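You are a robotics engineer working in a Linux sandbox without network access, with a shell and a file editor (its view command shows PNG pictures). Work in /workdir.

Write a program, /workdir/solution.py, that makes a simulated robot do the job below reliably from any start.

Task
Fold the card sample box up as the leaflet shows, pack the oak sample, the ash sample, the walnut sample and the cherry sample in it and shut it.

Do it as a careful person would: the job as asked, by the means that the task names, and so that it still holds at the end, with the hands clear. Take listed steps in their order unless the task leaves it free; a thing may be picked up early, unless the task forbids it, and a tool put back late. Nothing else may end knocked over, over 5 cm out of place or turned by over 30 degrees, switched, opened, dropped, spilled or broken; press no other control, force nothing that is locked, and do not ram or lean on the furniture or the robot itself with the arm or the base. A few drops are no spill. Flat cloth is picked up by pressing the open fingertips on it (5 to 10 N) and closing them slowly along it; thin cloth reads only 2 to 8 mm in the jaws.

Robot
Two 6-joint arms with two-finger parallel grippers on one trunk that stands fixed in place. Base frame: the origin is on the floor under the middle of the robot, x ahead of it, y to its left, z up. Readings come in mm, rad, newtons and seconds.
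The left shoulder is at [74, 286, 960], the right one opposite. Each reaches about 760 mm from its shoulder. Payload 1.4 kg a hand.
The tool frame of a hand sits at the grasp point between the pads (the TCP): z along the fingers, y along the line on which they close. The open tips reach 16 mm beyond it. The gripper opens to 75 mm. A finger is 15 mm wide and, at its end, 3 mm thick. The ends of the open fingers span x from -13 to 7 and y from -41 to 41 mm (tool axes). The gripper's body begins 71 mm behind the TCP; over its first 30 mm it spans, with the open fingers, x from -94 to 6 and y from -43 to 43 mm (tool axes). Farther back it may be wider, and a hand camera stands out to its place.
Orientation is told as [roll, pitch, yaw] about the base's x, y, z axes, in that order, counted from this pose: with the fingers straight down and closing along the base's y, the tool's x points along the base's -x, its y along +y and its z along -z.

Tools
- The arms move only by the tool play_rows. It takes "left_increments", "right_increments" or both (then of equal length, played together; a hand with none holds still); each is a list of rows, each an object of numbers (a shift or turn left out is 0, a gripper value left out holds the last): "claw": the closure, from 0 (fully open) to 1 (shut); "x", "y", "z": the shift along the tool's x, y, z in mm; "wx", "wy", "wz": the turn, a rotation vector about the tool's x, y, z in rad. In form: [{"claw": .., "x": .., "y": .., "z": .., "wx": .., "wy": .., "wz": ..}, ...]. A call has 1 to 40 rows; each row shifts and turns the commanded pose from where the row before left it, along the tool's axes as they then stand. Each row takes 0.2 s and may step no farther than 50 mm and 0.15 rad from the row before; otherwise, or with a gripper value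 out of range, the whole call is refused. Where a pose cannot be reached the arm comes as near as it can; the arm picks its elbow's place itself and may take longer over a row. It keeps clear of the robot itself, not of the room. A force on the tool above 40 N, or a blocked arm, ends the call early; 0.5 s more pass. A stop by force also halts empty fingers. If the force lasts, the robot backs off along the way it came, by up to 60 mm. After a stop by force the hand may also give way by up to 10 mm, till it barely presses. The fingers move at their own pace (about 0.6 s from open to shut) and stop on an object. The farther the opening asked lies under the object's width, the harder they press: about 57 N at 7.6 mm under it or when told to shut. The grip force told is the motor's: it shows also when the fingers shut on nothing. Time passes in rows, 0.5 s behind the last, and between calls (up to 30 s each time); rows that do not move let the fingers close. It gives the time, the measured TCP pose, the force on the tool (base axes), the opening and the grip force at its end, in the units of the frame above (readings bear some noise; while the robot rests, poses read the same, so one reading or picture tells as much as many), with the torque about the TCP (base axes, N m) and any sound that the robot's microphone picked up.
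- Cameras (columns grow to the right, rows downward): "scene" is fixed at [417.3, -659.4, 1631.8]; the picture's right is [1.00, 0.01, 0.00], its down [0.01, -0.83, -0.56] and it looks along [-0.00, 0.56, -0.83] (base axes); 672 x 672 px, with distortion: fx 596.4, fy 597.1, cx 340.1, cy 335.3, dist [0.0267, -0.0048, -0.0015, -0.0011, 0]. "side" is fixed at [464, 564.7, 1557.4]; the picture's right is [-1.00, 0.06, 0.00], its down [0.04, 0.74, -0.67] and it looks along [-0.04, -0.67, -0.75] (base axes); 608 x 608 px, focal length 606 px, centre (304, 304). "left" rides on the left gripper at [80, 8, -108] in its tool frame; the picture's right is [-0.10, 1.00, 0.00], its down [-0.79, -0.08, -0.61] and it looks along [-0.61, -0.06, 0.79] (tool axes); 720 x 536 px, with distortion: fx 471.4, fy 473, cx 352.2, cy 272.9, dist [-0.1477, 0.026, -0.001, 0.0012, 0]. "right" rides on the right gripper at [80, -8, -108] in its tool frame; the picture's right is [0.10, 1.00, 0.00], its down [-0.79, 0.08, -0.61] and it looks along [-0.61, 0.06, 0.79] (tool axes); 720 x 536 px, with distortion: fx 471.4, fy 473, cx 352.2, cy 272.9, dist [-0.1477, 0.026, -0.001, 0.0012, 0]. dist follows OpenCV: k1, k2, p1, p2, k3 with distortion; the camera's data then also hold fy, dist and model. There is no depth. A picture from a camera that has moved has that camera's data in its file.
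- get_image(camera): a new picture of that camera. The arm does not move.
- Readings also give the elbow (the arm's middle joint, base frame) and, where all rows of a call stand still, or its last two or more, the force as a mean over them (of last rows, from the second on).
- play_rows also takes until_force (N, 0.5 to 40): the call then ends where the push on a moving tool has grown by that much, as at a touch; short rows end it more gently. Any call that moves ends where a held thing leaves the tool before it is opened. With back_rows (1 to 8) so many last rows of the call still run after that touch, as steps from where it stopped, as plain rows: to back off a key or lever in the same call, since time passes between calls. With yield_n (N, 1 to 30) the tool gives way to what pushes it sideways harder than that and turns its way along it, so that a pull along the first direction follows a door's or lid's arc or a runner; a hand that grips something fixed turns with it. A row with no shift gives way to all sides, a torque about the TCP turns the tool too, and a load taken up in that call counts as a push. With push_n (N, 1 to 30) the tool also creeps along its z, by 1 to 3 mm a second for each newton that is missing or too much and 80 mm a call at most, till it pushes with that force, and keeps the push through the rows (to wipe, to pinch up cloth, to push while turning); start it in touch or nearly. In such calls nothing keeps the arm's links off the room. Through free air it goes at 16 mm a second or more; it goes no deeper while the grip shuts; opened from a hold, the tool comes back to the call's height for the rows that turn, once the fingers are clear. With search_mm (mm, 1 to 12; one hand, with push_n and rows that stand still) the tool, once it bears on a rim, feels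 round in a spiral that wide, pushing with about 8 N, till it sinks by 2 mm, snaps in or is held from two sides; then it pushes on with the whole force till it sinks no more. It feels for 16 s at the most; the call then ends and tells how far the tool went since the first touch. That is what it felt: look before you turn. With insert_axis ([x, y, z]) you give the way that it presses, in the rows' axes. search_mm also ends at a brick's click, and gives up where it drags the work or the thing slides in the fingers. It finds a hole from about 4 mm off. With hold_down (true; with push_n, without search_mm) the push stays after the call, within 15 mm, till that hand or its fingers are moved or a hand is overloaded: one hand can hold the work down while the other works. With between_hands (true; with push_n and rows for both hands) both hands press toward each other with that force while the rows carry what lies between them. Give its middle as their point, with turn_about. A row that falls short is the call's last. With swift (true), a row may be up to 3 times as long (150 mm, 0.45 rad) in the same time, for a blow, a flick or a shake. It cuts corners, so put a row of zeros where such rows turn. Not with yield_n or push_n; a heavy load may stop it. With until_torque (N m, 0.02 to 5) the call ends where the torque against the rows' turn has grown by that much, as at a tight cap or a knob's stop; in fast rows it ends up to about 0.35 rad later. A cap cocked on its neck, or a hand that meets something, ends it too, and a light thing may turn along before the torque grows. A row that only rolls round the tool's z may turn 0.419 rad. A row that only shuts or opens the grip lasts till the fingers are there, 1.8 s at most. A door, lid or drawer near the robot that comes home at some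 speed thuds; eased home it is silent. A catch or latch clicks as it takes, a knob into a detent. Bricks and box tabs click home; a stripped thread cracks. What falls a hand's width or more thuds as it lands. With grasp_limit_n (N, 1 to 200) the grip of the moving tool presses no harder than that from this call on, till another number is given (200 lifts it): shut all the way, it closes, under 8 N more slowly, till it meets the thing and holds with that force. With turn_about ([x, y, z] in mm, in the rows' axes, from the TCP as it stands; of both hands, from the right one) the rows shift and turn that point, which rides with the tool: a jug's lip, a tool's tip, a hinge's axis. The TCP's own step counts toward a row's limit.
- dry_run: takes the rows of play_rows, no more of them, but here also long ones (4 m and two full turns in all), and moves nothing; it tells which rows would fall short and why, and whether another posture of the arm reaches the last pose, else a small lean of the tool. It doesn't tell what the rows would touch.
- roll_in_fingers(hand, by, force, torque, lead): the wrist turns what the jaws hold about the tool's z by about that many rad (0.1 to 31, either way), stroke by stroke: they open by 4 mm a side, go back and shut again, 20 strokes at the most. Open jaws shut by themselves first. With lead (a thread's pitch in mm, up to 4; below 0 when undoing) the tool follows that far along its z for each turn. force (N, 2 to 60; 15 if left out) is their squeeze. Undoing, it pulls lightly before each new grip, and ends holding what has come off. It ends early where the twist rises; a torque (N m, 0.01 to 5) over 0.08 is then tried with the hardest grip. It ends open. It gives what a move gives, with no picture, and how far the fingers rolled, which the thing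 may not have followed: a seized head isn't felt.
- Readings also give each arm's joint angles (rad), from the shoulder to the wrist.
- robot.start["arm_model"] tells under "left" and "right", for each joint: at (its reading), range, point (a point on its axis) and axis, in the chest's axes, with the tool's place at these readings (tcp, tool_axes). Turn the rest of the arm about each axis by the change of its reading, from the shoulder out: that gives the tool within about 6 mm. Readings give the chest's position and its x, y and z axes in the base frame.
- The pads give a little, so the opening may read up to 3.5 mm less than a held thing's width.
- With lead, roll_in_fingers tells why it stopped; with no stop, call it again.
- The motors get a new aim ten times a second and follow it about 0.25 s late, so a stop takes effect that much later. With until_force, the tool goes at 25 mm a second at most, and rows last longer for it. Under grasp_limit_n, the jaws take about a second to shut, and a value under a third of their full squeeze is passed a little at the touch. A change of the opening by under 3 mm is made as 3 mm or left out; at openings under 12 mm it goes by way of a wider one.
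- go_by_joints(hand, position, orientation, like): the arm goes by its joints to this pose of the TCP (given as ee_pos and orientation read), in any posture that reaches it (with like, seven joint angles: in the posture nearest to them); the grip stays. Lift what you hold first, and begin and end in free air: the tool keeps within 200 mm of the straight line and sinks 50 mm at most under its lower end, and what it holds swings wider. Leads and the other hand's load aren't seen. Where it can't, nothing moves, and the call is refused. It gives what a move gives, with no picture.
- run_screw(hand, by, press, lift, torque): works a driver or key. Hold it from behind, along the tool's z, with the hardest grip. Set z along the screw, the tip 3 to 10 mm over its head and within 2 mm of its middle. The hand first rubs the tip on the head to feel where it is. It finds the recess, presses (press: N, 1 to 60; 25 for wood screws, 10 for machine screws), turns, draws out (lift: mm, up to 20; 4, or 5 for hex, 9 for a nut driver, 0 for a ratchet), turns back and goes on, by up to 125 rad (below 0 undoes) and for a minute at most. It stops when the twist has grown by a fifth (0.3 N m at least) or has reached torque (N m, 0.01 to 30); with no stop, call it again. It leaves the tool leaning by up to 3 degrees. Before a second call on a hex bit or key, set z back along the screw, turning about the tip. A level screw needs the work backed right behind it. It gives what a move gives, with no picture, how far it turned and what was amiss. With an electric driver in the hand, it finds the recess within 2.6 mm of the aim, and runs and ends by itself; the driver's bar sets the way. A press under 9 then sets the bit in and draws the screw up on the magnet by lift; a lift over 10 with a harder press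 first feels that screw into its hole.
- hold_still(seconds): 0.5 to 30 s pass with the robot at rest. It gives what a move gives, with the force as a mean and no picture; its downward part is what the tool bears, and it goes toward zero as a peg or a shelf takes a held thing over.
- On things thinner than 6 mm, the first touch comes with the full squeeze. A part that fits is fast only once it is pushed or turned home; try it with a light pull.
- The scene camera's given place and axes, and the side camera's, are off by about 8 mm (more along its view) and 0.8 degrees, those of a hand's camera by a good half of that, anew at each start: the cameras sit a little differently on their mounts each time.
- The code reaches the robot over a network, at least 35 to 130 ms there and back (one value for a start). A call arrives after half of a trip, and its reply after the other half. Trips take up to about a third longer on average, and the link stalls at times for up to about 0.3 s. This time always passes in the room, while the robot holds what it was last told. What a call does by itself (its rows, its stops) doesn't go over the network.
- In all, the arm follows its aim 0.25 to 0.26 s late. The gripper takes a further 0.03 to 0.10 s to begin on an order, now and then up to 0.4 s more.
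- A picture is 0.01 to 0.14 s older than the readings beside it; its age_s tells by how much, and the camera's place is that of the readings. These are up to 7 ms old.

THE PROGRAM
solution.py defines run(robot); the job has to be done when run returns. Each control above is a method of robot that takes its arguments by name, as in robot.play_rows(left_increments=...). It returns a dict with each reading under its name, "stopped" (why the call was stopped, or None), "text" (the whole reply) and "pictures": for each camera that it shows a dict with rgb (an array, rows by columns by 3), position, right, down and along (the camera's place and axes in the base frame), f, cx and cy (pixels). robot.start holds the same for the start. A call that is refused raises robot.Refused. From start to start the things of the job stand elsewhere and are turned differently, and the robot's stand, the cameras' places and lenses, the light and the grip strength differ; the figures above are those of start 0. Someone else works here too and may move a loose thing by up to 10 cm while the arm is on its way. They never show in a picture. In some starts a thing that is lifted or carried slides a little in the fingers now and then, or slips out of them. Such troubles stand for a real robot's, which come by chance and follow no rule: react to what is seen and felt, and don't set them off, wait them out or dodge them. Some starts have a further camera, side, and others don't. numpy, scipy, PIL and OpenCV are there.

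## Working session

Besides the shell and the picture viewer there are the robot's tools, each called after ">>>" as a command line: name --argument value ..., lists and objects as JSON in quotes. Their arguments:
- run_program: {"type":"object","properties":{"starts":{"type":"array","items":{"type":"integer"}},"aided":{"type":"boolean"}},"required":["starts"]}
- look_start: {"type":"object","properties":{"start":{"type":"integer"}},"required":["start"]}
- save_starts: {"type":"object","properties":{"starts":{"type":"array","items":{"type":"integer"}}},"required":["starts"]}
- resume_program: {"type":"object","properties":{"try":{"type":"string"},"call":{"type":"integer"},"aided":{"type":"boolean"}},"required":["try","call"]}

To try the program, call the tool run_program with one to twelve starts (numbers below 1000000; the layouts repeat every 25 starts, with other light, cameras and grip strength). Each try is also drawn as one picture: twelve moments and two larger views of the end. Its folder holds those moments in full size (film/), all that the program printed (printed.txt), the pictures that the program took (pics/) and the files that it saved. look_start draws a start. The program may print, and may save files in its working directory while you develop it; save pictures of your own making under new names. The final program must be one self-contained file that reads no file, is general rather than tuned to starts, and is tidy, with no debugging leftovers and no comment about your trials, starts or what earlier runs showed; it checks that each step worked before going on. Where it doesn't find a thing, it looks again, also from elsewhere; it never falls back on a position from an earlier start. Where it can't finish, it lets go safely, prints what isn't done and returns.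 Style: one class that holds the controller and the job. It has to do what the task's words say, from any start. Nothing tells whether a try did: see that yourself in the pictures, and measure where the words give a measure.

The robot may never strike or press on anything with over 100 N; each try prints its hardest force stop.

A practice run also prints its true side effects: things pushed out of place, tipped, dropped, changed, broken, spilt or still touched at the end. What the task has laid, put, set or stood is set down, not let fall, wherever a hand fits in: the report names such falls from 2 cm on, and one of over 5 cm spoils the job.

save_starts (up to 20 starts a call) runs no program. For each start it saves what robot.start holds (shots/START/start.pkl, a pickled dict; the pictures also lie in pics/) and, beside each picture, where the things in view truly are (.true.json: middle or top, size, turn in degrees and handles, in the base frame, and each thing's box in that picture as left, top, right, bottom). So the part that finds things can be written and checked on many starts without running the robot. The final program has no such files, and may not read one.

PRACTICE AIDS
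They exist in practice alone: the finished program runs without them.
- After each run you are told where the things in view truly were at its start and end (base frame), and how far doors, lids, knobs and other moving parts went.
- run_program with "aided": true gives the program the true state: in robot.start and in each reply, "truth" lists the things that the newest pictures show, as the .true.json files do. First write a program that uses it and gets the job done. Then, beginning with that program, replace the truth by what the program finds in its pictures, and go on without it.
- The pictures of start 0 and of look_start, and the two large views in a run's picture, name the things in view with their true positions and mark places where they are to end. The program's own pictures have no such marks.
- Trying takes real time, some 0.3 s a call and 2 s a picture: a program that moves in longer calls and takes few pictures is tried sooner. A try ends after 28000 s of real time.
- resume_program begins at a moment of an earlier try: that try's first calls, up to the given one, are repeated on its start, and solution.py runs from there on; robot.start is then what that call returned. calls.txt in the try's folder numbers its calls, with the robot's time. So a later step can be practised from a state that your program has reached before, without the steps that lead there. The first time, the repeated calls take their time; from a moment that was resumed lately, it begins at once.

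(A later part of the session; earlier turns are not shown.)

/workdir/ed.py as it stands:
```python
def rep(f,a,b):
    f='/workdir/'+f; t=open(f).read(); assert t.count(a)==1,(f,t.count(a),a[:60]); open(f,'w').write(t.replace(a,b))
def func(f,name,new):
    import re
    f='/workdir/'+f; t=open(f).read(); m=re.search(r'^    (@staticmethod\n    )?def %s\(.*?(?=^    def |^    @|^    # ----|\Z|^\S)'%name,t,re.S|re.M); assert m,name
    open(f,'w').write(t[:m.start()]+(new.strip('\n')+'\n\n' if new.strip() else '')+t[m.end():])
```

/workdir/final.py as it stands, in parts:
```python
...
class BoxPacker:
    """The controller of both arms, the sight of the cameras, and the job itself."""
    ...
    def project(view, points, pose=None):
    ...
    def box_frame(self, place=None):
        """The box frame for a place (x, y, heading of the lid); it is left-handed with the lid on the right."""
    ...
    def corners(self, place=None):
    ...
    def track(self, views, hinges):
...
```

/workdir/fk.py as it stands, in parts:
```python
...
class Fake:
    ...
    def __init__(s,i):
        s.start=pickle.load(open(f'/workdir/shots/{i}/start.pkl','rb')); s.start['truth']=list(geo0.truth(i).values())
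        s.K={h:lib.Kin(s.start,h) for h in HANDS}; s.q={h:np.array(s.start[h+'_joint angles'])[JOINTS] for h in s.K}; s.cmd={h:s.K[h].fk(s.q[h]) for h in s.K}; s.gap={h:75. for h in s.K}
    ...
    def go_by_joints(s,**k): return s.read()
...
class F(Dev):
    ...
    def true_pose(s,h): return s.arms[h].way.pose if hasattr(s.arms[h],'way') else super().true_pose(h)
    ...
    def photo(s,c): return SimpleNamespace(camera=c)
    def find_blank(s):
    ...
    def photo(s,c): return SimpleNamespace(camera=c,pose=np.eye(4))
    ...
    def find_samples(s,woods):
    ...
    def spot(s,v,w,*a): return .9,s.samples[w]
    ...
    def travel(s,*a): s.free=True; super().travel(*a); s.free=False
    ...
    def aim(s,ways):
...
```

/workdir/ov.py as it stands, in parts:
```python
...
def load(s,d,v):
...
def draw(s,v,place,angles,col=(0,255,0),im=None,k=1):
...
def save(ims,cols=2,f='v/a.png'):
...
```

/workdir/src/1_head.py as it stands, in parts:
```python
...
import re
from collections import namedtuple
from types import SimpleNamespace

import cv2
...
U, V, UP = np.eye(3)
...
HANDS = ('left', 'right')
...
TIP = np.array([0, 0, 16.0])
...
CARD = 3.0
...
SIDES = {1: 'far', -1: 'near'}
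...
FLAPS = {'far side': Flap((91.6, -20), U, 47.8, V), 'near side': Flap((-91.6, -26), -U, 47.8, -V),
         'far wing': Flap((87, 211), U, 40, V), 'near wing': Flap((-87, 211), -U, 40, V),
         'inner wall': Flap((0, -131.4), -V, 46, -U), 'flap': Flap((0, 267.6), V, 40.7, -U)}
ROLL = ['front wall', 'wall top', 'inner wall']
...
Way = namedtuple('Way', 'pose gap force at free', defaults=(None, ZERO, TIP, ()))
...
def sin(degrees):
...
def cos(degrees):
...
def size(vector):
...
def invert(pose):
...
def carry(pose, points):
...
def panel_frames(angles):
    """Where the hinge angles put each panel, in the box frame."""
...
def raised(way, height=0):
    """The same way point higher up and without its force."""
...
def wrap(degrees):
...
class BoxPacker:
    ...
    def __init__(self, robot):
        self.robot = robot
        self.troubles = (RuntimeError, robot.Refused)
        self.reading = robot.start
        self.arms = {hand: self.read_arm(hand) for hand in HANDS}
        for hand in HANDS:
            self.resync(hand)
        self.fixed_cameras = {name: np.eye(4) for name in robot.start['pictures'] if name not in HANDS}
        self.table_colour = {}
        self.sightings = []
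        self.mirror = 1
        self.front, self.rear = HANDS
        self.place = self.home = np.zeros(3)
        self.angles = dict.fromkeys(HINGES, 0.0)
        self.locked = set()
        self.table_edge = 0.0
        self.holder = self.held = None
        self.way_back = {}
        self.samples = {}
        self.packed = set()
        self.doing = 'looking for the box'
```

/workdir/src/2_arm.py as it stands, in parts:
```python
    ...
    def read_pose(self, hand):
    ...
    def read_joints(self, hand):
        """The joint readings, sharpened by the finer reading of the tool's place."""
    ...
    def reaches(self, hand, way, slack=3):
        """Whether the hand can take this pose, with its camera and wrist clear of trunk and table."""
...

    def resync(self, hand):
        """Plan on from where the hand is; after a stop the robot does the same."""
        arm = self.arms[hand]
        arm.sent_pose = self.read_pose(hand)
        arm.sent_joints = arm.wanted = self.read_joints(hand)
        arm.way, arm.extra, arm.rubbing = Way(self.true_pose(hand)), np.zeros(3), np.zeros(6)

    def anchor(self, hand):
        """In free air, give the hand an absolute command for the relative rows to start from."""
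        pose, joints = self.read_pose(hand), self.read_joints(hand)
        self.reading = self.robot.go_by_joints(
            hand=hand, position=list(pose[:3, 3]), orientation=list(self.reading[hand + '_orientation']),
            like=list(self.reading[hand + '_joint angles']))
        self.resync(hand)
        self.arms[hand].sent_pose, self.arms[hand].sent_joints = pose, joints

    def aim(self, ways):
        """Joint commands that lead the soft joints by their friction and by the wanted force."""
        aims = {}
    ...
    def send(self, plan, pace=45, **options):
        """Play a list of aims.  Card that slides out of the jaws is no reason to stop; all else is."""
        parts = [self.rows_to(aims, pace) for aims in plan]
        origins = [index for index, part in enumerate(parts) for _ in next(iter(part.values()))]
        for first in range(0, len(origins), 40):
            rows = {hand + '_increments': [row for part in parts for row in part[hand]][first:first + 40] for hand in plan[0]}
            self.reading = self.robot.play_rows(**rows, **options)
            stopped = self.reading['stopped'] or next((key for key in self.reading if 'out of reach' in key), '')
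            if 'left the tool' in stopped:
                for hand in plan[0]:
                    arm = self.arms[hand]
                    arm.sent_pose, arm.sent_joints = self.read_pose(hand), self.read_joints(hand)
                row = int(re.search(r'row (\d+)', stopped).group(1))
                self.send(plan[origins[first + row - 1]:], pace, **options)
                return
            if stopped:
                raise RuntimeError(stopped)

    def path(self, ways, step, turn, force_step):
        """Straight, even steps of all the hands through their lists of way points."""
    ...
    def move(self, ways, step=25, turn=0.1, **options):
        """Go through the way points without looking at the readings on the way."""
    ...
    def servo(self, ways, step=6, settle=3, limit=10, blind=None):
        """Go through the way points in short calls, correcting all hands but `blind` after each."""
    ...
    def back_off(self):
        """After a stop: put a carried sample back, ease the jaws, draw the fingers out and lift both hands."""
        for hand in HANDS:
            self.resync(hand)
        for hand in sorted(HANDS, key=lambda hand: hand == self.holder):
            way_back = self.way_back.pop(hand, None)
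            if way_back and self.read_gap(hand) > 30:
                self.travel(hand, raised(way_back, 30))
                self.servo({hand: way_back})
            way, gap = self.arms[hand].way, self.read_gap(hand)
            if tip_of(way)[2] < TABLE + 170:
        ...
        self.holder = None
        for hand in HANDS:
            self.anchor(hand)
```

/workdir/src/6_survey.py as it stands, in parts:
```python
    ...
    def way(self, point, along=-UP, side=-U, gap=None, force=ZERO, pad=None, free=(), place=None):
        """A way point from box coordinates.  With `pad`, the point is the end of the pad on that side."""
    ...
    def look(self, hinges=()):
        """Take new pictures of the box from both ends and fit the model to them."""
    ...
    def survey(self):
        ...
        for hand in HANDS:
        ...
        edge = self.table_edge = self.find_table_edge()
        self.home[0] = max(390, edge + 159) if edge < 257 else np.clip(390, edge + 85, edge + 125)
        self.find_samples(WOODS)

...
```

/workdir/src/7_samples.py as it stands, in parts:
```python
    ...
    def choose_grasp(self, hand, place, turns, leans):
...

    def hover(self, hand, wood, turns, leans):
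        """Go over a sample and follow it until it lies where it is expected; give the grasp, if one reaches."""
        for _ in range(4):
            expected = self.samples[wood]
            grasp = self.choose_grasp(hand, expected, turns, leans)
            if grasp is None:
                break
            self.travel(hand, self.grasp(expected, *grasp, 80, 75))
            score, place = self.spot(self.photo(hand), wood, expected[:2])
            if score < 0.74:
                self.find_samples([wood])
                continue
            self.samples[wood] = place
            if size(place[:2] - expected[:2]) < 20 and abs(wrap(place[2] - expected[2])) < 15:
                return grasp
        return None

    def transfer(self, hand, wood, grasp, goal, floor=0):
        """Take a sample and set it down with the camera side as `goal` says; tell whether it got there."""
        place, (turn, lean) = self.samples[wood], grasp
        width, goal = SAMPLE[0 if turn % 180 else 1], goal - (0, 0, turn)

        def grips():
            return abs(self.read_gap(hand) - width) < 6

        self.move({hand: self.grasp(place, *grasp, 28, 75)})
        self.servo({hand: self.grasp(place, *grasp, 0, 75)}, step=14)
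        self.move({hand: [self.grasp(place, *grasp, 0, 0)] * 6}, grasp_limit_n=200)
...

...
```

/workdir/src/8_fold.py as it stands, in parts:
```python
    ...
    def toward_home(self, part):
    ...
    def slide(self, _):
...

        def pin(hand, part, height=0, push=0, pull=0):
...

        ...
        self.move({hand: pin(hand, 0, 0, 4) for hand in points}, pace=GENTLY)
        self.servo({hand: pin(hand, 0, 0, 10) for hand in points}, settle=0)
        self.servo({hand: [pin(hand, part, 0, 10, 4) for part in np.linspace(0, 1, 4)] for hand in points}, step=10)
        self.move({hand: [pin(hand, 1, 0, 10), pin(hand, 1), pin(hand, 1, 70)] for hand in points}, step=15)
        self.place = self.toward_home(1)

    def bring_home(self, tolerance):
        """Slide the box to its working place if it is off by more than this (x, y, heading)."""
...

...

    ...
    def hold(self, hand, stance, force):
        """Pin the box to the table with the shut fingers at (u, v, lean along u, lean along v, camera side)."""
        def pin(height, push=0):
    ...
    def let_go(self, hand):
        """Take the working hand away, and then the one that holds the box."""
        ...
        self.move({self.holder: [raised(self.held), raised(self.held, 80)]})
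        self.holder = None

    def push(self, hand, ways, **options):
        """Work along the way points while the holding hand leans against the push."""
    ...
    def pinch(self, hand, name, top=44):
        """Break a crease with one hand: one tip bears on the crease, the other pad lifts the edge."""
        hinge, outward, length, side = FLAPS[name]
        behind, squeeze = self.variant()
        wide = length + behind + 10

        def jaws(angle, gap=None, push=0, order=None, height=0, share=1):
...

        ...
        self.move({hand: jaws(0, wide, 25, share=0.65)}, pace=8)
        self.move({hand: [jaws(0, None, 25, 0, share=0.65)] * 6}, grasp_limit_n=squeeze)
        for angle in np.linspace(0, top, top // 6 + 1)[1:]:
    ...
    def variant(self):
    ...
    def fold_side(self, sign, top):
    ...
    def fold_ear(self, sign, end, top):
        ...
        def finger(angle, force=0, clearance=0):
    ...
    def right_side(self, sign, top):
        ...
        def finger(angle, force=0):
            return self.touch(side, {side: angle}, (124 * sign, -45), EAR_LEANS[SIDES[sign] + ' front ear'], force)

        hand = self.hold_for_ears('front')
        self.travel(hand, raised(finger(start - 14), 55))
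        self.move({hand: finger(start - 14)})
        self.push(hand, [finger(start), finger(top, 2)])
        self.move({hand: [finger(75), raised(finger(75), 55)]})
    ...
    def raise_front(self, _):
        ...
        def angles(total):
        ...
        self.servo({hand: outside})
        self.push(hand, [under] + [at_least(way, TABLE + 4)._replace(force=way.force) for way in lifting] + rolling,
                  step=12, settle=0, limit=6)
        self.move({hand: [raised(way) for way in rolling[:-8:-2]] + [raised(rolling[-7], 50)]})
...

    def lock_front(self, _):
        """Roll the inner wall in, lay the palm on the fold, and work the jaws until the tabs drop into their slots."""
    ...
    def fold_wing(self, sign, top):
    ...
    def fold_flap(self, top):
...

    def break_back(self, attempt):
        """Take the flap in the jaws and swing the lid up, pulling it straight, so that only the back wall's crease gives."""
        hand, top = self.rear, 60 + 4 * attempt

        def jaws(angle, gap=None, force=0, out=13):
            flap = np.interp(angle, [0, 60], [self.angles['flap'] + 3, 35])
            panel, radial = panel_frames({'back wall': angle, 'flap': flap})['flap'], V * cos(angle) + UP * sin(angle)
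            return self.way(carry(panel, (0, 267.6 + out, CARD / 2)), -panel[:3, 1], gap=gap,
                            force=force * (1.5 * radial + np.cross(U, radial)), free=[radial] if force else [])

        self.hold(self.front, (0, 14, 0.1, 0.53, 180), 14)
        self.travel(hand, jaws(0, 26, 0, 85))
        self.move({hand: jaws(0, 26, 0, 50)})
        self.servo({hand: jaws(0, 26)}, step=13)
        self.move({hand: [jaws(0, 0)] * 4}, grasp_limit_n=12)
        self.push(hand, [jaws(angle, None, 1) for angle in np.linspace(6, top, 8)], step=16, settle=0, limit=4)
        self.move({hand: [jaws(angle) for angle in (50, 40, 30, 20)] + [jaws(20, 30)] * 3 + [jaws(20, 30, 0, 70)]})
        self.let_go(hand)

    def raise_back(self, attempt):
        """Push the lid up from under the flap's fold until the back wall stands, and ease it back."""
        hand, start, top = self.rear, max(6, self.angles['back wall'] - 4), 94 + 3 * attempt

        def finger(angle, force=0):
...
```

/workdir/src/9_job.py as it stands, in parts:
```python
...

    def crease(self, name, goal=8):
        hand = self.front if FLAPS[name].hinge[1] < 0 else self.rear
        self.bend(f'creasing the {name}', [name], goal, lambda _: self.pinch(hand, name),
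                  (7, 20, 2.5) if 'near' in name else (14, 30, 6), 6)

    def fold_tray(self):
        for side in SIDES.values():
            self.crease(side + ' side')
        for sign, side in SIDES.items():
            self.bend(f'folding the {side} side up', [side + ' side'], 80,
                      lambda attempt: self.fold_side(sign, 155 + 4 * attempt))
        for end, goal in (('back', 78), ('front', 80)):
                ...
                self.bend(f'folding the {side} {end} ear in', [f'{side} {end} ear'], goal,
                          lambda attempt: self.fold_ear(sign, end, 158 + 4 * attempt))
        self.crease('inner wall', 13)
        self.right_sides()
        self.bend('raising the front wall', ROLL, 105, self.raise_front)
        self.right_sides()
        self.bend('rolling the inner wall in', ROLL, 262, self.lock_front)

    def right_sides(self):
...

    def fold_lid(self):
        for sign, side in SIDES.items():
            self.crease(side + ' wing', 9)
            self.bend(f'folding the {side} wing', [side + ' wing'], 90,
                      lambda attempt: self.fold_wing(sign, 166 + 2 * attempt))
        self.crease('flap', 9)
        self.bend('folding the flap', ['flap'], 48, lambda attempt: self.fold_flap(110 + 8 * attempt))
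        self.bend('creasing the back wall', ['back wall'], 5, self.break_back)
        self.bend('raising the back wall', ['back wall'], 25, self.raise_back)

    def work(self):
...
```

```bash
cd /workdir; cp -r src src_061; cat > /tmp/e.py <<'EOF'
import sys; sys.path.insert(0,'/workdir')
from ed import *
# ---- arm
func('src/2_arm.py','anchor','''
    def anchor(self, hand):
        """Command the hand to where it is, so that the relative rows start from a known pose; tell the old aim."""
        arm, pose, joints = self.arms[hand], self.read_pose(hand), self.read_joints(hand)
        with suppress(self.robot.Refused):
            self.reading = self.robot.go_by_joints(
                hand=hand, position=list(pose[:3, 3]), orientation=list(self.reading[hand + '_orientation']),
                like=list(self.reading[hand + '_joint angles']))
        old_aim, arm.sent_pose, arm.sent_joints = arm.sent_joints, pose, joints
        return old_aim, None
''')
func('src/2_arm.py','resync','''
    def resync(self, hand):
        """Forget all plans and forces, and go on from where the hand is."""
        arm = self.arms[hand]
        arm.sent_joints = arm.wanted = self.read_joints(hand)
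        self.anchor(hand)
        arm.way, arm.extra, arm.rubbing = Way(self.true_pose(hand)), np.zeros(3), np.zeros(6)
''')
rep('src/2_arm.py','''                for hand in plan[0]:
                    arm = self.arms[hand]
                    arm.sent_pose, arm.sent_joints = self.read_pose(hand), self.read_joints(hand)
                row =''','''                lost = {hand: self.anchor(hand) for hand in HANDS}
                for hand in HANDS:
                    if hand == self.holder or hand not in plan[0]:
                        self.send([{hand: lost[hand]}])
                row =''')
rep('src/2_arm.py','''        self.holder = None
        for hand in HANDS:
            self.anchor(hand)''','''        self.holder = None''')
rep('src/1_head.py','''from collections import namedtuple
''','''from collections import namedtuple
from contextlib import suppress
''')
rep('src/1_head.py','''        for hand in HANDS:
            self.resync(hand)
        self.fixed''','''        self.fixed''')
rep('src/6_survey.py','''            self.anchor(hand)
        self.find_blank()''','''            self.resync(hand)
        self.find_blank()''')
rep('src/6_survey.py','''max(390, edge + 159) if edge < 257 else np.clip(390, edge + 85, edge + 125)''','''max(390, edge + 159) if edge < 264 else np.clip(400, edge + 116, edge + 122)''')
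# ---- slide
rep('src/8_fold.py','''        self.servo({hand: pin(hand, 0, 0, 10) for hand in points}, settle=0)
        self.servo({hand: [pin(hand, part, 0, 10, 4) for part in np.linspace(0, 1, 4)] for hand in points}, step=10)
''','''        self.move({hand: pin(hand, 0, 0, 10) for hand in points})
        for hand, point in points.items():
            point[:2] = carry(invert(self.box_frame()) @ self.true_pose(hand), TIP)[:2]
        self.servo({hand: [pin(hand, part, 0, 10, 4) for part in np.linspace(0, 1, 4)] for hand in points},
                   step=10, settle=5)
''')
func('src/8_fold.py','bring_home','''
    def bring_home(self, tolerance=(14, 30, 6), flap=None):
        """Slide the box to its working place if it is off by more than this (x, y, heading), or the flap lies badly."""
        def there():
            return (abs(self.toward_home(1) - self.place) < tolerance).all() and (not flap or self.lies_well(flap))

        doing = self.doing
        self.step('sliding the box to its working place', there, self.slide, self.look, tries=7)
        self.doing = doing

    def lies_well(self, flap):
        """Whether a flap's crease lies on the table, and its rim well on or well off it."""
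        hinge, outward, length, _ = FLAPS[flap]
        crease, rim = carry(self.box_frame(), np.r_[hinge, 0] + np.outer((0, length), outward))[:, 0] - self.table_edge
        return crease > 12 and not -7 < rim < 13
''')
# ---- pinch
rep('src/8_fold.py','''        behind, squeeze = self.variant()
        wide = length + behind + 10
''','''        behind, wide = 2, length + 12
''')
rep('src/8_fold.py','grasp_limit_n=squeeze','grasp_limit_n=19')
func('src/8_fold.py','variant','')
# ---- right_side
rep('src/8_fold.py','(124 * sign, -45)','(127 * sign, -45)')
rep('src/8_fold.py','''        self.travel(hand, raised(finger(start - 14), 55))
        self.move({hand: finger(start - 14)})
''','''        self.travel(hand, raised(finger(start - 11), 55))
        self.move({hand: raised(finger(start - 11), 25)})
        self.servo({hand: finger(start - 11)}, step=13, settle=0)
''')
rep('src/8_fold.py','''+ rolling,
                  step=12, settle=0, limit=6)''','''+ rolling,
                  step=12, settle=0, limit=4)''')
# ---- back wall
func('src/8_fold.py','break_back','''
    def break_back(self, attempt):
        """Take the flap in the jaws and swing the lid up, pulling it straight, so that only the back wall's crease gives."""
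        hand, start, top = self.rear, self.angles['back wall'], min(60 + 4 * attempt, 72)

        def jaws(angle, gap=None, force=0, out=13, straight=False):
            lid, flap = (np.interp(60 if straight else angle, [start, 60], ends)
                         for ends in ((self.angles['lid'], 0), (self.angles['flap'] + 3, 35)))
            panel = panel_frames({'back wall': angle, 'lid': lid, 'flap': flap})['flap']
            radial = V * cos(angle) + UP * sin(angle)
            return self.way(carry(panel, (0, 267.6 + out, CARD / 2)), -panel[:3, 1], gap=gap,
                            force=force * (6 * radial + np.cross(U, radial)), free=[radial] if force else [])

        self.hold(self.front, (0, 14, 0.1, 0.53, 180), 16)
        self.travel(hand, jaws(start, 26, 0, 85))
        self.move({hand: jaws(start, 26, 0, 50)})
        self.servo({hand: jaws(start, 26)}, step=13)
        self.move({hand: [jaws(start, 0)] * 4}, grasp_limit_n=14)
        self.push(hand, [jaws(angle, None, min(1, 0.3 + (angle - start) / 25)) for angle in np.linspace(start + 6, top, 8)],
                  step=16, settle=0, limit=4)
        self.move({hand: [jaws(angle) for angle in (50, 40, 30, 20)] + [jaws(20, 30)] * 3 + [jaws(20, 30, 0, 70)]})
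        self.let_go(hand)
''')
rep('src/8_fold.py','''force=0, out=13, straight=False):
            lid, flap = (np.interp(60 if straight else angle, [start, 60], ends)''','''force=0, out=13):
            lid, flap = (np.interp(angle, [start, 60], ends)''')
rep('src/8_fold.py','94 + 3 * attempt','min(91 + 3 * attempt, 100)')
# ---- job
func('src/9_job.py','bend','''
    def bend(self, doing, hinges, goal, act, tries=4, flap=None):
        """A step of folding, with the box at its working place: these hinges must stay bent this far in all."""
        def fold(attempt):
            if self.angles['back wall'] < 5:
                self.bring_home(flap=flap)
            act(attempt)

        self.step(doing, lambda: sum(self.angles[name] for name in hinges) >= goal, fold, lambda: self.look(hinges), tries)
''')
func('src/9_job.py','crease','''
    def crease(self, name, goal=8):
        hand = self.front if FLAPS[name].hinge[1] < 0 else self.rear
        self.bend(f'creasing the {name}', [name], goal, lambda _: self.pinch(hand, name), 6, name)
''')
rep('src/9_job.py',"""[side + ' side'], 80,
                      lambda attempt: self.fold_side(sign, 155 + 4 * attempt))""","""[side + ' side'], 78,
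                      lambda attempt: self.fold_side(sign, 159 + 3 * attempt))""")
rep('src/9_job.py',"""self.fold_ear(sign, end, 158 + 4 * attempt))
        self.crease('inner wall', 13)
        self.right_sides()
        self.bend('raising the front wall', ROLL, 105, self.raise_front)
        self.right_sides()
        self.bend('rolling the inner wall in', ROLL, 262, self.lock_front)
""","""self.fold_ear(sign, end, 161 + 4 * attempt))
        self.crease('inner wall', 20)
        self.right_sides()
        self.bend('raising the front wall', ROLL, 95, self.raise_front)
        self.bend('rolling the inner wall in', ROLL, 260, self.close_front)

    def close_front(self, _):
        self.right_sides()
        self.doing = 'rolling the inner wall in'
        self.lock_front()

    def stand_back_wall(self, attempt):
        creased = self.angles['back wall'] > max(11, self.angles['lid'])
        (self.raise_back if creased else self.break_back)(attempt)
""")
rep('src/8_fold.py','def lock_front(self, _):','def lock_front(self):')
func('src/9_job.py','fold_lid','''
    def fold_lid(self):
        for name in ('near wing', 'far wing', 'flap'):
            self.crease(name, 9)
        for sign, side in SIDES.items():
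            self.bend(f'folding the {side} wing', [side + ' wing'], 89,
                      lambda attempt: self.fold_wing(sign, 167 + 2 * attempt))
        self.bend('folding the flap', ['flap'], 48, lambda attempt: self.fold_flap(110 + 8 * attempt))
        self.bend('raising the back wall', ['back wall'], 25, self.stand_back_wall, 7)
''')
rep('src/9_job.py',"""        for side in SIDES.values():
            self.crease(side + ' side')""","""        self.crease('near side')
        self.crease('far side')""")
# ---- samples
func('src/7_samples.py','hover','''
    def hover(self, hand, wood, turns, leans):
        """Come down over a sample, following it until it lies where it is expected; give the grasp, if one reaches."""
        for _ in range(5):
            grasp = self.choose_grasp(hand, self.samples[wood], turns, leans)
            if grasp is None:
                break
            self.travel(hand, self.grasp(self.samples[wood], *grasp, 80, 75))
            if self.still_there(hand, wood, 0.74, (20, 15)):
                self.move({hand: self.grasp(self.samples[wood], *grasp, 28, 75)})
                if self.still_there(hand, wood, 0.55, (7, 8)):
                    return grasp
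        return None

    def still_there(self, hand, wood, likeness, tolerance):
        """Look for a sample with this hand; tell whether it lies within (mm, degrees) of where it was."""
        expected = self.samples[wood]
        score, place = self.spot(self.photo(hand), wood, expected[:2])
        if score < likeness:
            self.find_samples([wood])
            return False
        self.samples[wood] = place
        return size(place[:2] - expected[:2]) < tolerance[0] and abs(wrap(place[2] - expected[2])) < tolerance[1]
''')
rep('src/7_samples.py','''        self.move({hand: self.grasp(place, *grasp, 28, 75)})
        self.servo({hand: self.grasp(place, *grasp, 0, 75)}, step=14)''','''        self.servo({hand: self.grasp(place, *grasp, 28, 75)}, settle=2)
        self.servo({hand: self.grasp(place, *grasp, 0, 75)}, step=14, limit=6)''')
EOF
python3 /tmp/e.py && sh build.sh; cat fkall.sh; sed -n 1,200p fk.py | cut -c1-220
```

```text
# fkall.sh STOP layouts...   (offline dry runs)
stop=$1; shift
printf '%s\n' "$@" | xargs -P2 -I{} sh -c "python3 /workdir/fk.py {} \$(python3 -c 'import json;print(json.load(open(\"/workdir/v/edges.json\"))[{}])') 0 $stop > /tmp/fk{}.txt 2>&1"
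for i in "$@"; do grep -v "^in box\|^edge" /tmp/fk$i.txt | head -${N:-14} | cut -c1-200; done
"""offline dry run of final.py on a layout: reach, row limits, clearances"""
import sys,pickle,lib,model,geo0
from wrap import *
from scipy.spatial import ConvexHull
class Refused(Exception): pass
class Fake:
    Refused=Refused
    def __init__(s,i):
        s.start=pickle.load(open(f'/workdir/shots/{i}/start.pkl','rb')); s.start['truth']=list(geo0.truth(i).values())
        s.K={h:lib.Kin(s.start,h) for h in HANDS}; s.q={h:np.array(s.start[h+'_joint angles'])[JOINTS] for h in s.K}; s.cmd={h:s.K[h].fk(s.q[h]) for h in s.K}; s.gap={h:75. for h in s.K}
    def read(s):
        r=dict(stopped=None,pictures={},text='')
        for h in s.K:
            T=s.K[h].fk(s.q[h]); r.update({h+'_ee_pos':T[:3,3],h+'_orientation':lib.R2rpy(T[:3,:3]),h+'_joint angles':np.insert(s.q[h],2,0),h+'_finger_gap':s.gap[h],h+'_grasp_force':0})
        return r
    def go_by_joints(s,**k): return s.read()
    def hold_still(s,**k): return s.read()
    def play_rows(s,**kw):
        for h in s.K:
            rows=kw.get(h+'_increments',[]); assert len(rows)<=40
            for w in rows:
                p=[w.get(k,0) for k in 'xyz']; a=[w.get('w'+k,0) for k in 'xyz']
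                if size(p)>50 or size(a)>.15: print('   ROW too long',h,size(p),size(a))
                s.cmd[h]=s.cmd[h]@frame(rotation(a),p); s.q[h],e=s.K[h].ik(s.cmd[h],s.q[h])
                if e>2: print('   IK',h,e)
                if 'claw' in w: s.gap[h]=75*(1-w['claw'])
        return s.read()
EDGE={0:240,12:262}
class F(Dev):
    fake=True; worst={}; width=None; k=0; free=False
    def true_pose(s,h): return s.arms[h].way.pose if hasattr(s.arms[h],'way') else super().true_pose(h)
    def read_gap(s,h): return s.width or super().read_gap(h)
    def photo(s,c): return SimpleNamespace(camera=c)
    def find_blank(s):
        s.look_out(LOOKOUTS[0])
        if not s.sightings: s.place=s.true_place()
    def register(s,v): return None if v.camera not in HANDS else 1
    def photo(s,c): return SimpleNamespace(camera=c,pose=np.eye(4))
    def calibrate(s): pass
    def survey(s):
        super().survey()
        if s.x0: s.home[0]=s.x0
    def find_table_edge(s): return s.edge
    def find_samples(s,woods):
        s.look_out(LOOKOUTS[0])
        for w in woods: s.samples.setdefault(w,s.true_sample(w))
    def spot(s,v,w,*a): return .9,s.samples[w]
    def verify(s,*a): return True
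    def transfer(s,h,w,g,goal,floor=0):
        s.width=58 if g[0]%180 else 44; print('  ',h,w,I(s.samples[w]),g,'->',I(goal)); r=super().transfer(h,w,g,goal,floor); s.width=None; return r
    def track(s,views,hinges,*a):
        R={'pinch':{n:18 for n in HINGES},'fold_side':{n:85 for n in HINGES},'fold_ear':{n:84 for n in HINGES},'right_side':{n:86 for n in HINGES},'raise_front':dict(zip(ROLL,(53,7,74))),'lock_front':dict(zip(ROLL,(90,90
        for n in hinges: s.angles[n]=R[s.act].get(n,s.angles[n])
        if s.act=='fold_ear': s.angles[hinges[0].split()[0]+' side']=78
        if s.worst: print(s.doing,s.worst); s.worst={}
    def travel(s,*a): s.free=True; super().travel(*a); s.free=False
    def solve(s,h,w,*a,**k):
        r=super().solve(h,w,*a,**k); return r
    def aim(s,ways):
        r=super().aim(ways); s.k+=1; K=s.robot.r.K; o=[]
        for h,w in ways.items():
            T=s.corrected(h,s.arms[h].wanted,s.gravity(h,s.arms[h].wanted)-.7*STIFFNESS*(r[h][0]-s.arms[h].wanted),s.arms[h].error); l=np.degrees(size(difference(T,w.pose)[3:]))
            if l>(16 if s.free or tip_of(w)[2]>800 else 3): o.append((h[0]+' lean',-l,round(tip_of(w)[2]-740)))
            if w.gap is not None: s.robot.r.gap[h]=w.gap
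        if s.k%2==0 or not s.free:
            g=s.robot.r.gap; qc={h:r[h][0] if h in r else s.arms[h].sent_joints for h in HANDS}
            A={h:model.arm(K[h],s.arms[h].wanted,h,g[h]) for h in HANDS}; C={h:model.arm(K[h],qc[h],h,g[h]) for h in HANDS}
            for n,X,m in(('arms',A,22),('cmd',C,30)):
                x=model.dist(X['left'],X['right'],m)
                if x[0]<m: o.append((n,x[0],x[1:]))
            for h in ways:
                x=model.dist(C[h][:-2],[model.boxpts((-100,-470,780),(140,470,830))],42)
                if x[0]<42: o.append((h[0]+' plate',x[0],(x[1],I(carry(s.chain(h,qc[h])[0],TIP)))))
                z=min((a[:,2].min()-740,i) for i,a in enumerate(A[h]) if i not in(0,5))
                if z[0]<8: o.append((h[0]+' table',*z))
                if s.free:
                    P=s.posed(s.place,s.angles); x=model.dist(A[h][:16],[carry(p,SLABS[n].corners) for n,p in P.items()],12)
                    if x[0]<12: o.append((h[0]+' box',x[0],list(P)[x[2]]))
        for k,v,i in o:
            if k not in s.worst or v<s.worst[k][0]: s.worst[k]=(round(v),i,s.act,I(carry(invert(s.box_frame()),tip_of(next(iter(ways.values()))))))
        return r
if __name__=='__main__':
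    os.chdir('/tmp'); i=int(sys.argv[1]); F.edge=float(sys.argv[2]); F.x0=float(sys.argv[3]); F.stop=sys.argv[4] if len(sys.argv)>4 else None; s=F(Fake(i))
    try: s.work()
    except KeyboardInterrupt: pass
    print(i,'calls',s.robot.calls,s.worst)
```

```bash
cd /workdir; cat v/edges.json; N=30 timeout 560 sh fkall.sh none $(python3 -c "
import json; e=json.load(open('v/edges.json')); o=sorted(range(25),key=lambda i:e[i]); print(o[-1],[i for i in o if e[i]<264][-1],[i for i in o if e[i]>=264][0],o[-2])") | grep -v "^   [lr]"
```

```text
[267, 257, 291, 259, 271, 315, 225, 201, 299, 267, 313, 219, 255, 309, 271, 261, 263, 259, 263, 215, 311, 263, 211, 319, 269]folding the far back ear in {'l lean': (-5, 33, 'fold_ear', '[73,39,33]')}
Traceback (most recent call last):
  File "/workdir/fk.py", line 84, in <module>
    try: s.work()
         ~~~~~~^^
  File "/workdir/final.py", line 1496, in work
    self.fold_tray()
    ~~~~~~~~~~~~~~^^
  File "/workdir/final.py", line 1462, in fold_tray
    self.crease('inner wall', 20)
    ~~~~~~~~~~~^^^^^^^^^^^^^^^^^^
  File "/workdir/final.py", line 1450, in crease
    self.bend(f'creasing the {name}', [name], goal, lambda _: self.pinch(hand, name), 6, name)
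    ~~~~~~~~~^^^^^^^^^^^^^^^^^^^^^^^^^^^^^^^^^^^^^^^^^^^^^^^^^^^^^^^^^^^^^^^^^^^^^^^^^^^^^^^^^
  File "/workdir/final.py", line 1446, in bend
    self.step(doing, lambda: sum(self.angles[name] for name in hinges) >= goal, fold, lambda: self.look(hinges), tries)
    ~~~~~~~~~^^^^^^^^^^^^^^^^^^^^^^^^^^^^^^^^^^^^^^^^^^^^^^^^^^^^^^^^^^^^^^^^^^^^^^^^^^^^^^^^^^^^^^^^^^^^^^^^^^^^^^^^^^
  File "/workdir/wrap.py", line 101, in step
    try: super().step(doing,*a,**k)
         ~~~~~~~~~~~~^^^^^^^^^^^^^^
  File "/workdir/final.py", line 1437, in step
    raise RuntimeError(f'{tries} tries did not do it')
RuntimeError: 6 tries did not do it
Traceback (most recent call last):
  File "/workdir/fk.py", line 84, in <module>
    try: s.work()
         ~~~~~~^^
  File "/workdir/final.py", line 1496, in work
    self.fold_tray()
    ~~~~~~~~~~~~~~^^
  File "/workdir/final.py", line 1462, in fold_tray
    self.crease('inner wall', 20)
    ~~~~~~~~~~~^^^^^^^^^^^^^^^^^^
  File "/workdir/final.py", line 1450, in crease
    self.bend(f'creasing the {name}', [name], goal, lambda _: self.pinch(hand, name), 6, name)
    ~~~~~~~~~^^^^^^^^^^^^^^^^^^^^^^^^^^^^^^^^^^^^^^^^^^^^^^^^^^^^^^^^^^^^^^^^^^^^^^^^^^^^^^^^^
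  File "/workdir/final.py", line 1446, in bend
    self.step(doing, lambda: sum(self.angles[name] for name in hinges) >= goal, fold, lambda: self.look(hinges), tries)
    ~~~~~~~~~^^^^^^^^^^^^^^^^^^^^^^^^^^^^^^^^^^^^^^^^^^^^^^^^^^^^^^^^^^^^^^^^^^^^^^^^^^^^^^^^^^^^^^^^^^^^^^^^^^^^^^^^^^
  File "/workdir/wrap.py", line 101, in step
    try: super().step(doing,*a,**k)
         ~~~~~~~~~~~~^^^^^^^^^^^^^^
  File "/workdir/final.py", line 1437, in step
    raise RuntimeError(f'{tries} tries did not do it')
RuntimeError: 6 tries did not do it
creasing the near side {'r plate': (31, (3, '[219,-155,712]'), 'pinch', '[-119,-26,1]')}
Traceback (most recent call last):
  File "/workdir/fk.py", line 84, in <module>
    try: s.work()
         ~~~~~~^^
  File "/workdir/final.py", line 1496, in work
    self.fold_tray()
    ~~~~~~~~~~~~~~^^
  File "/workdir/final.py", line 1462, in fold_tray
    self.crease('inner wall', 20)
    ~~~~~~~~~~~^^^^^^^^^^^^^^^^^^
  File "/workdir/final.py", line 1450, in crease
    self.bend(f'creasing the {name}', [name], goal, lambda _: self.pinch(hand, name), 6, name)
    ~~~~~~~~~^^^^^^^^^^^^^^^^^^^^^^^^^^^^^^^^^^^^^^^^^^^^^^^^^^^^^^^^^^^^^^^^^^^^^^^^^^^^^^^^^
  File "/workdir/final.py", line 1446, in bend
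    self.step(doing, lambda: sum(self.angles[name] for name in hinges) >= goal, fold, lambda: self.look(hinges), tries)
    ~~~~~~~~~^^^^^^^^^^^^^^^^^^^^^^^^^^^^^^^^^^^^^^^^^^^^^^^^^^^^^^^^^^^^^^^^^^^^^^^^^^^^^^^^^^^^^^^^^^^^^^^^^^^^^^^^^^
  File "/workdir/wrap.py", line 101, in step
    try: super().step(doing,*a,**k)
         ~~~~~~~~~~~~^^^^^^^^^^^^^^
  File "/workdir/final.py", line 1437, in step
    raise RuntimeError(f'{tries} tries did not do it')
RuntimeError: 6 tries did not do it
folding the far back ear in {'l lean': (-4, 33, 'fold_ear', '[73,39,33]')}
Traceback (most recent call last):
  File "/workdir/fk.py", line 84, in <module>
    try: s.work()
         ~~~~~~^^
  File "/workdir/final.py", line 1496, in work
    self.fold_tray()
    ~~~~~~~~~~~~~~^^
  File "/workdir/final.py", line 1462, in fold_tray
    self.crease('inner wall', 20)
    ~~~~~~~~~~~^^^^^^^^^^^^^^^^^^
  File "/workdir/final.py", line 1450, in crease
    self.bend(f'creasing the {name}', [name], goal, lambda _: self.pinch(hand, name), 6, name)
    ~~~~~~~~~^^^^^^^^^^^^^^^^^^^^^^^^^^^^^^^^^^^^^^^^^^^^^^^^^^^^^^^^^^^^^^^^^^^^^^^^^^^^^^^^^
  File "/workdir/final.py", line 1446, in bend
    self.step(doing, lambda: sum(self.angles[name] for name in hinges) >= goal, fold, lambda: self.look(hinges), tries)
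    ~~~~~~~~~^^^^^^^^^^^^^^^^^^^^^^^^^^^^^^^^^^^^^^^^^^^^^^^^^^^^^^^^^^^^^^^^^^^^^^^^^^^^^^^^^^^^^^^^^^^^^^^^^^^^^^^^^^
  File "/workdir/wrap.py", line 101, in step
    try: super().step(doing,*a,**k)
         ~~~~~~~~~~~~^^^^^^^^^^^^^^
  File "/workdir/final.py", line 1437, in step
    raise RuntimeError(f'{tries} tries did not do it')
RuntimeError: 6 tries did not do it
```

```bash
cd /workdir; sed -i "s/R={'pinch':{n:18 for n in HINGES}/R={'pinch':{n:21 for n in HINGES}/" fk.py; grep -o "'lock_front':.*" fk.py | cut -c1-400; sed -i 's/| head -${N:-14}/| grep -v "^  File\\|^    \\|^Trace" | head -${N:-14}/' fkall.sh; N=30 timeout 560 sh fkall.sh none 23 21 0 5 | grep -v "^   [lr]"
```

```text
'lock_front':dict(zip(ROLL,(90,90,90))),'fold_wing':{n:95 for n in HINGES},'fold_flap':{'flap':57},'break_back':{'back wall':12},'raise_back':{'back wall':35},'shut':{'back wall':88,'lid':93}}
folding the far back ear in {'l lean': (-5, 33, 'fold_ear', '[73,39,33]')}
creasing the far wing {'l lean': (-5, 38, 'pinch', '[111,211,38]')}
packing the walnut sample {'cmd': (24, (15, 8), 'transfer', '[-38,30,81]')}
23 calls 784 {}
packing the walnut sample {'cmd': (20, (15, 8), 'transfer', '[-38,30,33]')}
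21 calls 783 {}
creasing the near side {'r plate': (31, (3, '[219,-155,712]'), 'pinch', '[-119,-26,1]')}
creasing the near wing {'l plate': (39, (8, '[222,100,703]'), 'pinch', '[-111,211,1]')}
folding the far wing {'arms': (21, (9, 15), 'fold_wing', '[82,234,79]')}
packing the walnut sample {'cmd': (19, (15, 8), 'transfer', '[-38,30,57]'), 'arms': (22, (15, 8), 'transfer', '[-38,30,57]')}
0 calls 802 {}
folding the far back ear in {'l lean': (-4, 33, 'fold_ear', '[73,39,33]')}
creasing the far wing {'l lean': (-5, 38, 'pinch', '[111,211,38]')}
packing the walnut sample {'cmd': (24, (15, 8), 'transfer', '[-38,30,57]')}
5 calls 774 {}
```

```bash
cd /workdir; cat > ds.py <<'EOF'
"""dataset of looks for track()"""
from ov import *
import final
def fresh(L):
    s=final.BoxPacker.__new__(final.BoxPacker); s.mirror=L['mirror']; s.table_colour=L['colour']; s.place,s.angles=L['prior'][0].copy(),dict(L['prior'][1]); s.home=L['home']; s.packed=L['packed']; s.doing=L['doing']; s.samples={}
    s.rear,s.front=HANDS[::s.mirror]; return s
def get(f):
    L=pickle.load(open(f,'rb')); s=fresh(L); return s,L,[load(s,os.path.dirname(f),v) for v in L['views']]
def index(pat='runs/06*_start*'):
    return [(f,pickle.load(open(f,'rb'))) for f in sorted(glob.glob(pat+'/look_*.pkl'))]
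def show(fs,out='v/a.png',k=1,over=True):
    ims=[]
    for f in fs:
        s,L,vs=get(f)
        for v in vs:
            im=draw(s,v,*L['true']) if over else v.lens['rgb']
            if v.camera=='scene':
                c=s.project(v,s.corners(L['true'][0])).mean(0).astype(int); im=draw(s,v,*L['true'],k=2) if over else cv2.resize(im,None,fx=2,fy=2); im=im[max(0,2*c[1]-268):,max(0,2*c[0]-250):][:536,:500]
            ims.append(im)
    save(ims,3,out)
if __name__=='__main__': show(sys.argv[1:])
EOF
python3 - <<'EOF'
from ds import *
import collections
X=index(); print(collections.Counter(L['act'] for f,L in X))
print([(f[-6:-4],L['act']) for f,L in X if '061_start3/' in f])
EOF
python3 ds.py runs/061_start3/look_12.pkl runs/061_start3/look_18.pkl
```

```text
Counter({'slide': 125, 'pinch': 88, 'fold_ear': 53, 'fold_side': 24, 'transfer': 24, 'right_side': 21, 'fold_wing': 20, 'raise_front': 16, 'lock_front': 12, 'shut': 10, 'raise_back': 8, 'fold_flap': 5, 'break_back': 5})
[('01', 'slide'), ('02', 'pinch'), ('03', 'pinch'), ('04', 'slide'), ('05', 'pinch'), ('06', 'fold_side'), ('07', 'fold_side'), ('08', 'fold_side'), ('09', 'fold_ear'), ('10', 'fold_ear'), ('11', 'fold_ear'), ('12', 'fold_ear'), ('13', 'fold_ear'), ('14', 'fold_ear'), ('15', 'pinch'), ('16', 'right_side'), ('17', 'right_side'), ('18', 'raise_front'), ('19', 'lock_front'), ('20', 'pinch'), ('21', 'slide'), ('22', 'pinch'), ('23', 'fold_wing'), ('24', 'slide'), ('25', 'slide'), ('26', 'slide'), ('27', 'slide'), ('28', 'slide'), ('29', 'slide'), ('30', 'slide'), ('31', 'slide'), ('32', 'slide'), ('33', 'pinch'), ('34', 'fold_wing'), ('35', 'pinch'), ('36', 'fold_flap'), ('37', 'break_back'), ('38', 'raise_back'), ('39', 'transfer'), ('40', 'transfer'), ('41', 'transfer'), ('42', 'transfer'), ('43',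 'transfer'), ('44', 'transfer'), ('45', 'transfer'), ('46', 'shut')]
```

View /workdir/v/a.png

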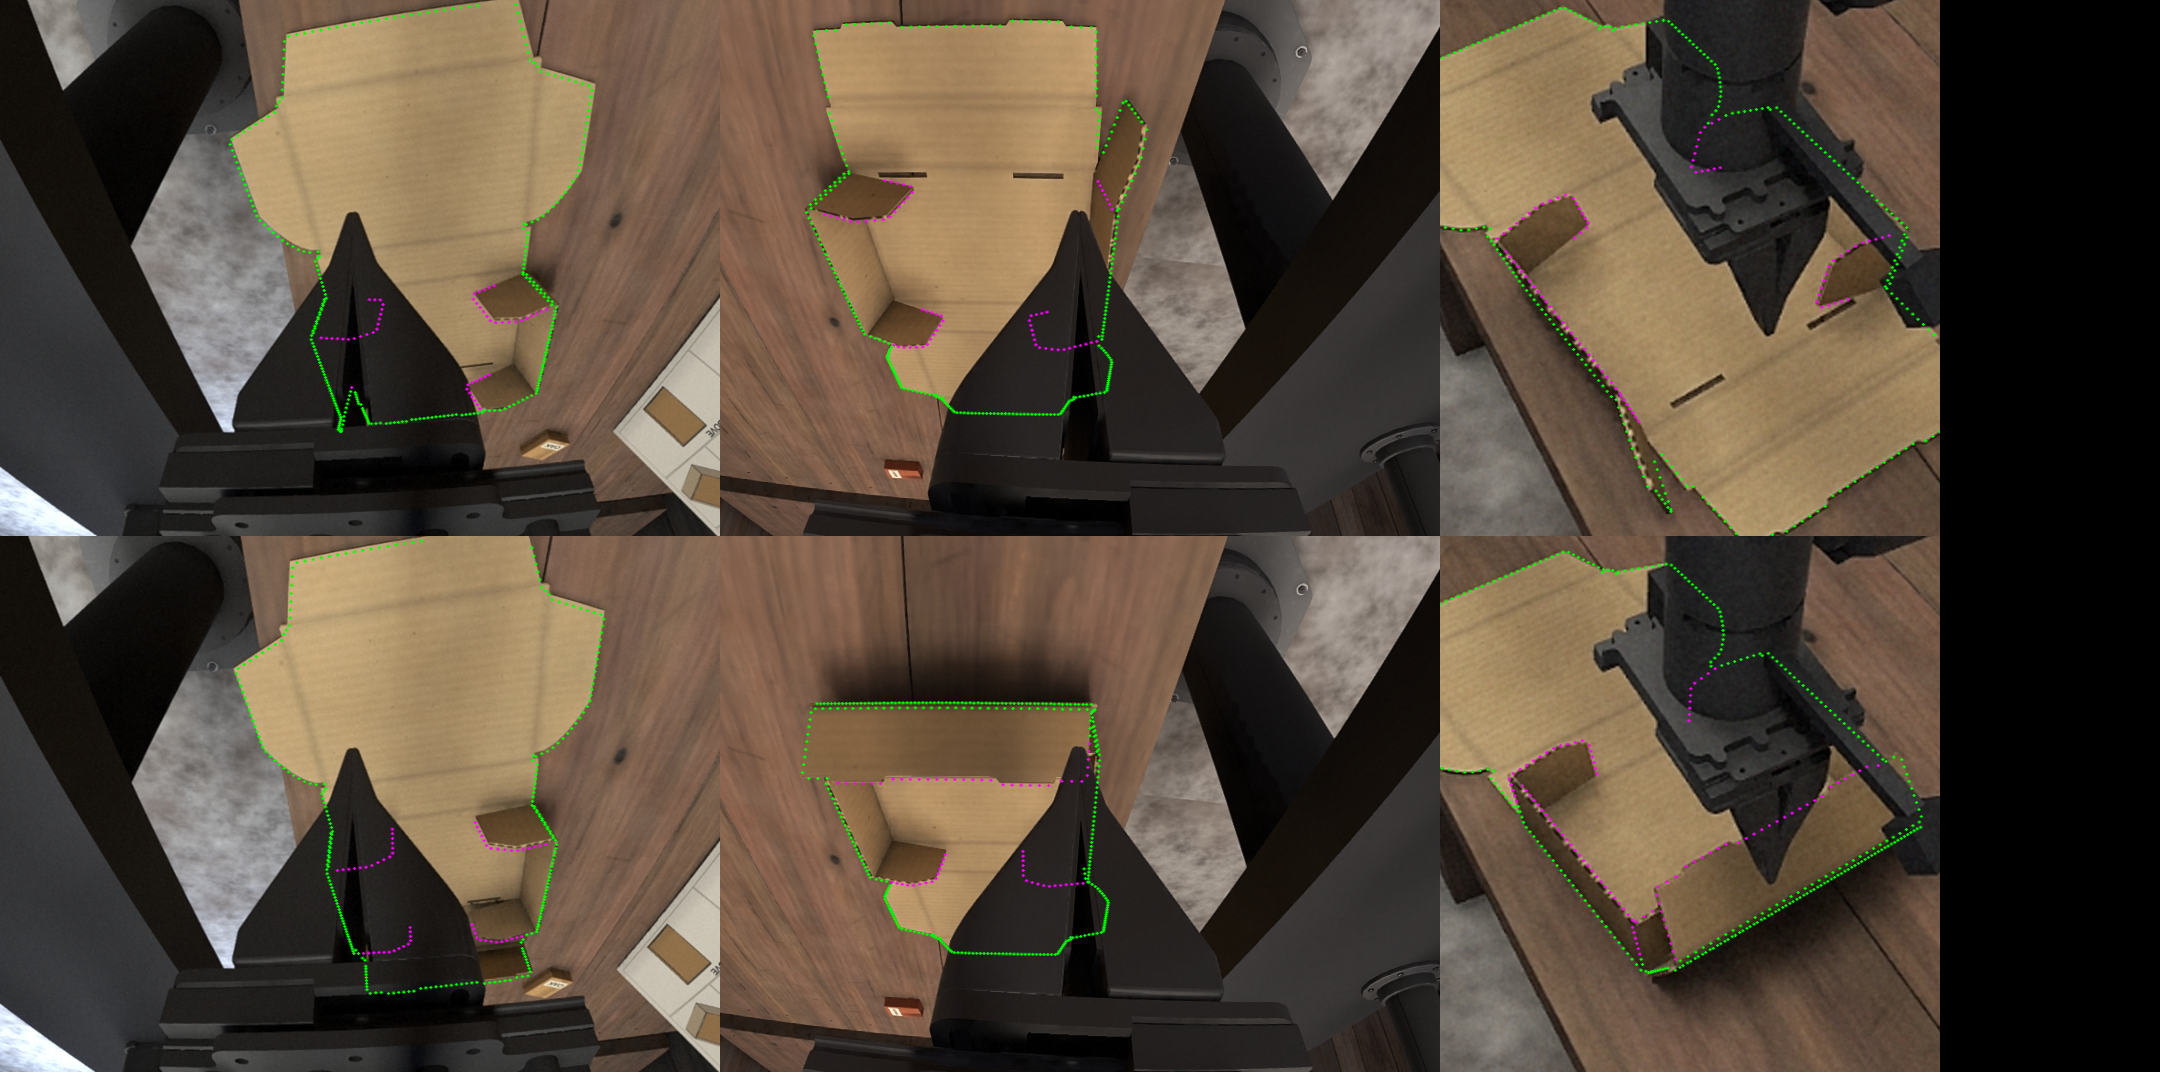

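```bash
cd /workdir; python3 - <<'EOF'
from ds import *
import collections
X=index(); D=collections.defaultdict(lambda:collections.defaultdict(list)); P=collections.defaultdict(list)
for f,L in X:
    if size(L['true'][0][:2]-L['home'][:2])>200: continue
    P[L['act']].append(np.r_[size((L['true'][0]-L['prior'][0])[:2]),abs(wrap(L['true'][0][2]-L['prior'][0][2]))])
    for n in HINGES:
        d=L['true'][1][n]-L['prior'][1][n]
        if abs(d)>5 and n not in L['hinges']: D[L['act']][SHORT[n]].append(round(d))
for a in P: print(a,len(P[a]),'place med',np.median(P[a],0),'max',np.max(P[a],0),{k:(len(v),min(v),max(v)) for k,v in D[a].items()})
EOF
```

```text
slide 85 place med [2.3 0.1] max [30.8  6.6] {}
pinch 87 place med [1.4 0.2] max [198.7 158. ] {'wt': (2, 7, 9), 'Fw': (1, -7, -7)}
fold_side 24 place med [1.6 0.5] max [5.4 3.6] {'ffe': (5, -7, -6), 'fbe': (5, -8, -7), 'nfe': (11, -34, -6), 'nbe': (11, -34, -6)}
fold_ear 53 place med [0.4 0.1] max [29.   9.9] {'fs': (12, -13, 9), 'ns': (10, -14, -7), 'fbe': (1, -6, -6)}
right_side 21 place med [0.7 0.4] max [28.8  1.4] {}
raise_front 16 place med [0.7 0.1] max [1.8 0.5] {'fs': (4, -17, 8), 'ffe': (1, 7, 7), 'ns': (2, -17, 7), 'nfe': (1, 8, 8)}
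lock_front 12 place med [2. 0.] max [13.6  2. ] {'fs': (8, 6, 8), 'ns': (4, 6, 8), 'ffe': (2, 5, 6), 'nfe': (4, 5, 8)}
fold_wing 20 place med [1.8 0.5] max [8.1 2. ] {}
fold_flap 5 place med [0. 0.] max [0. 0.] {}
break_back 5 place med [1. 0.] max [3.6 2. ] {'flap': (5, -13, -6), 'lid': (1, 16, 16), 'fbe': (1, 6, 6)}
raise_back 8 place med [0.5 0. ] max [17.8  0. ] {'lid': (2, 6, 8)}
transfer 24 place med [0. 0.] max [0.6 0.6] {}
shut 10 place med [8.3 0.4] max [22.9  1.8] {'flap': (6, -31, 30)}
```

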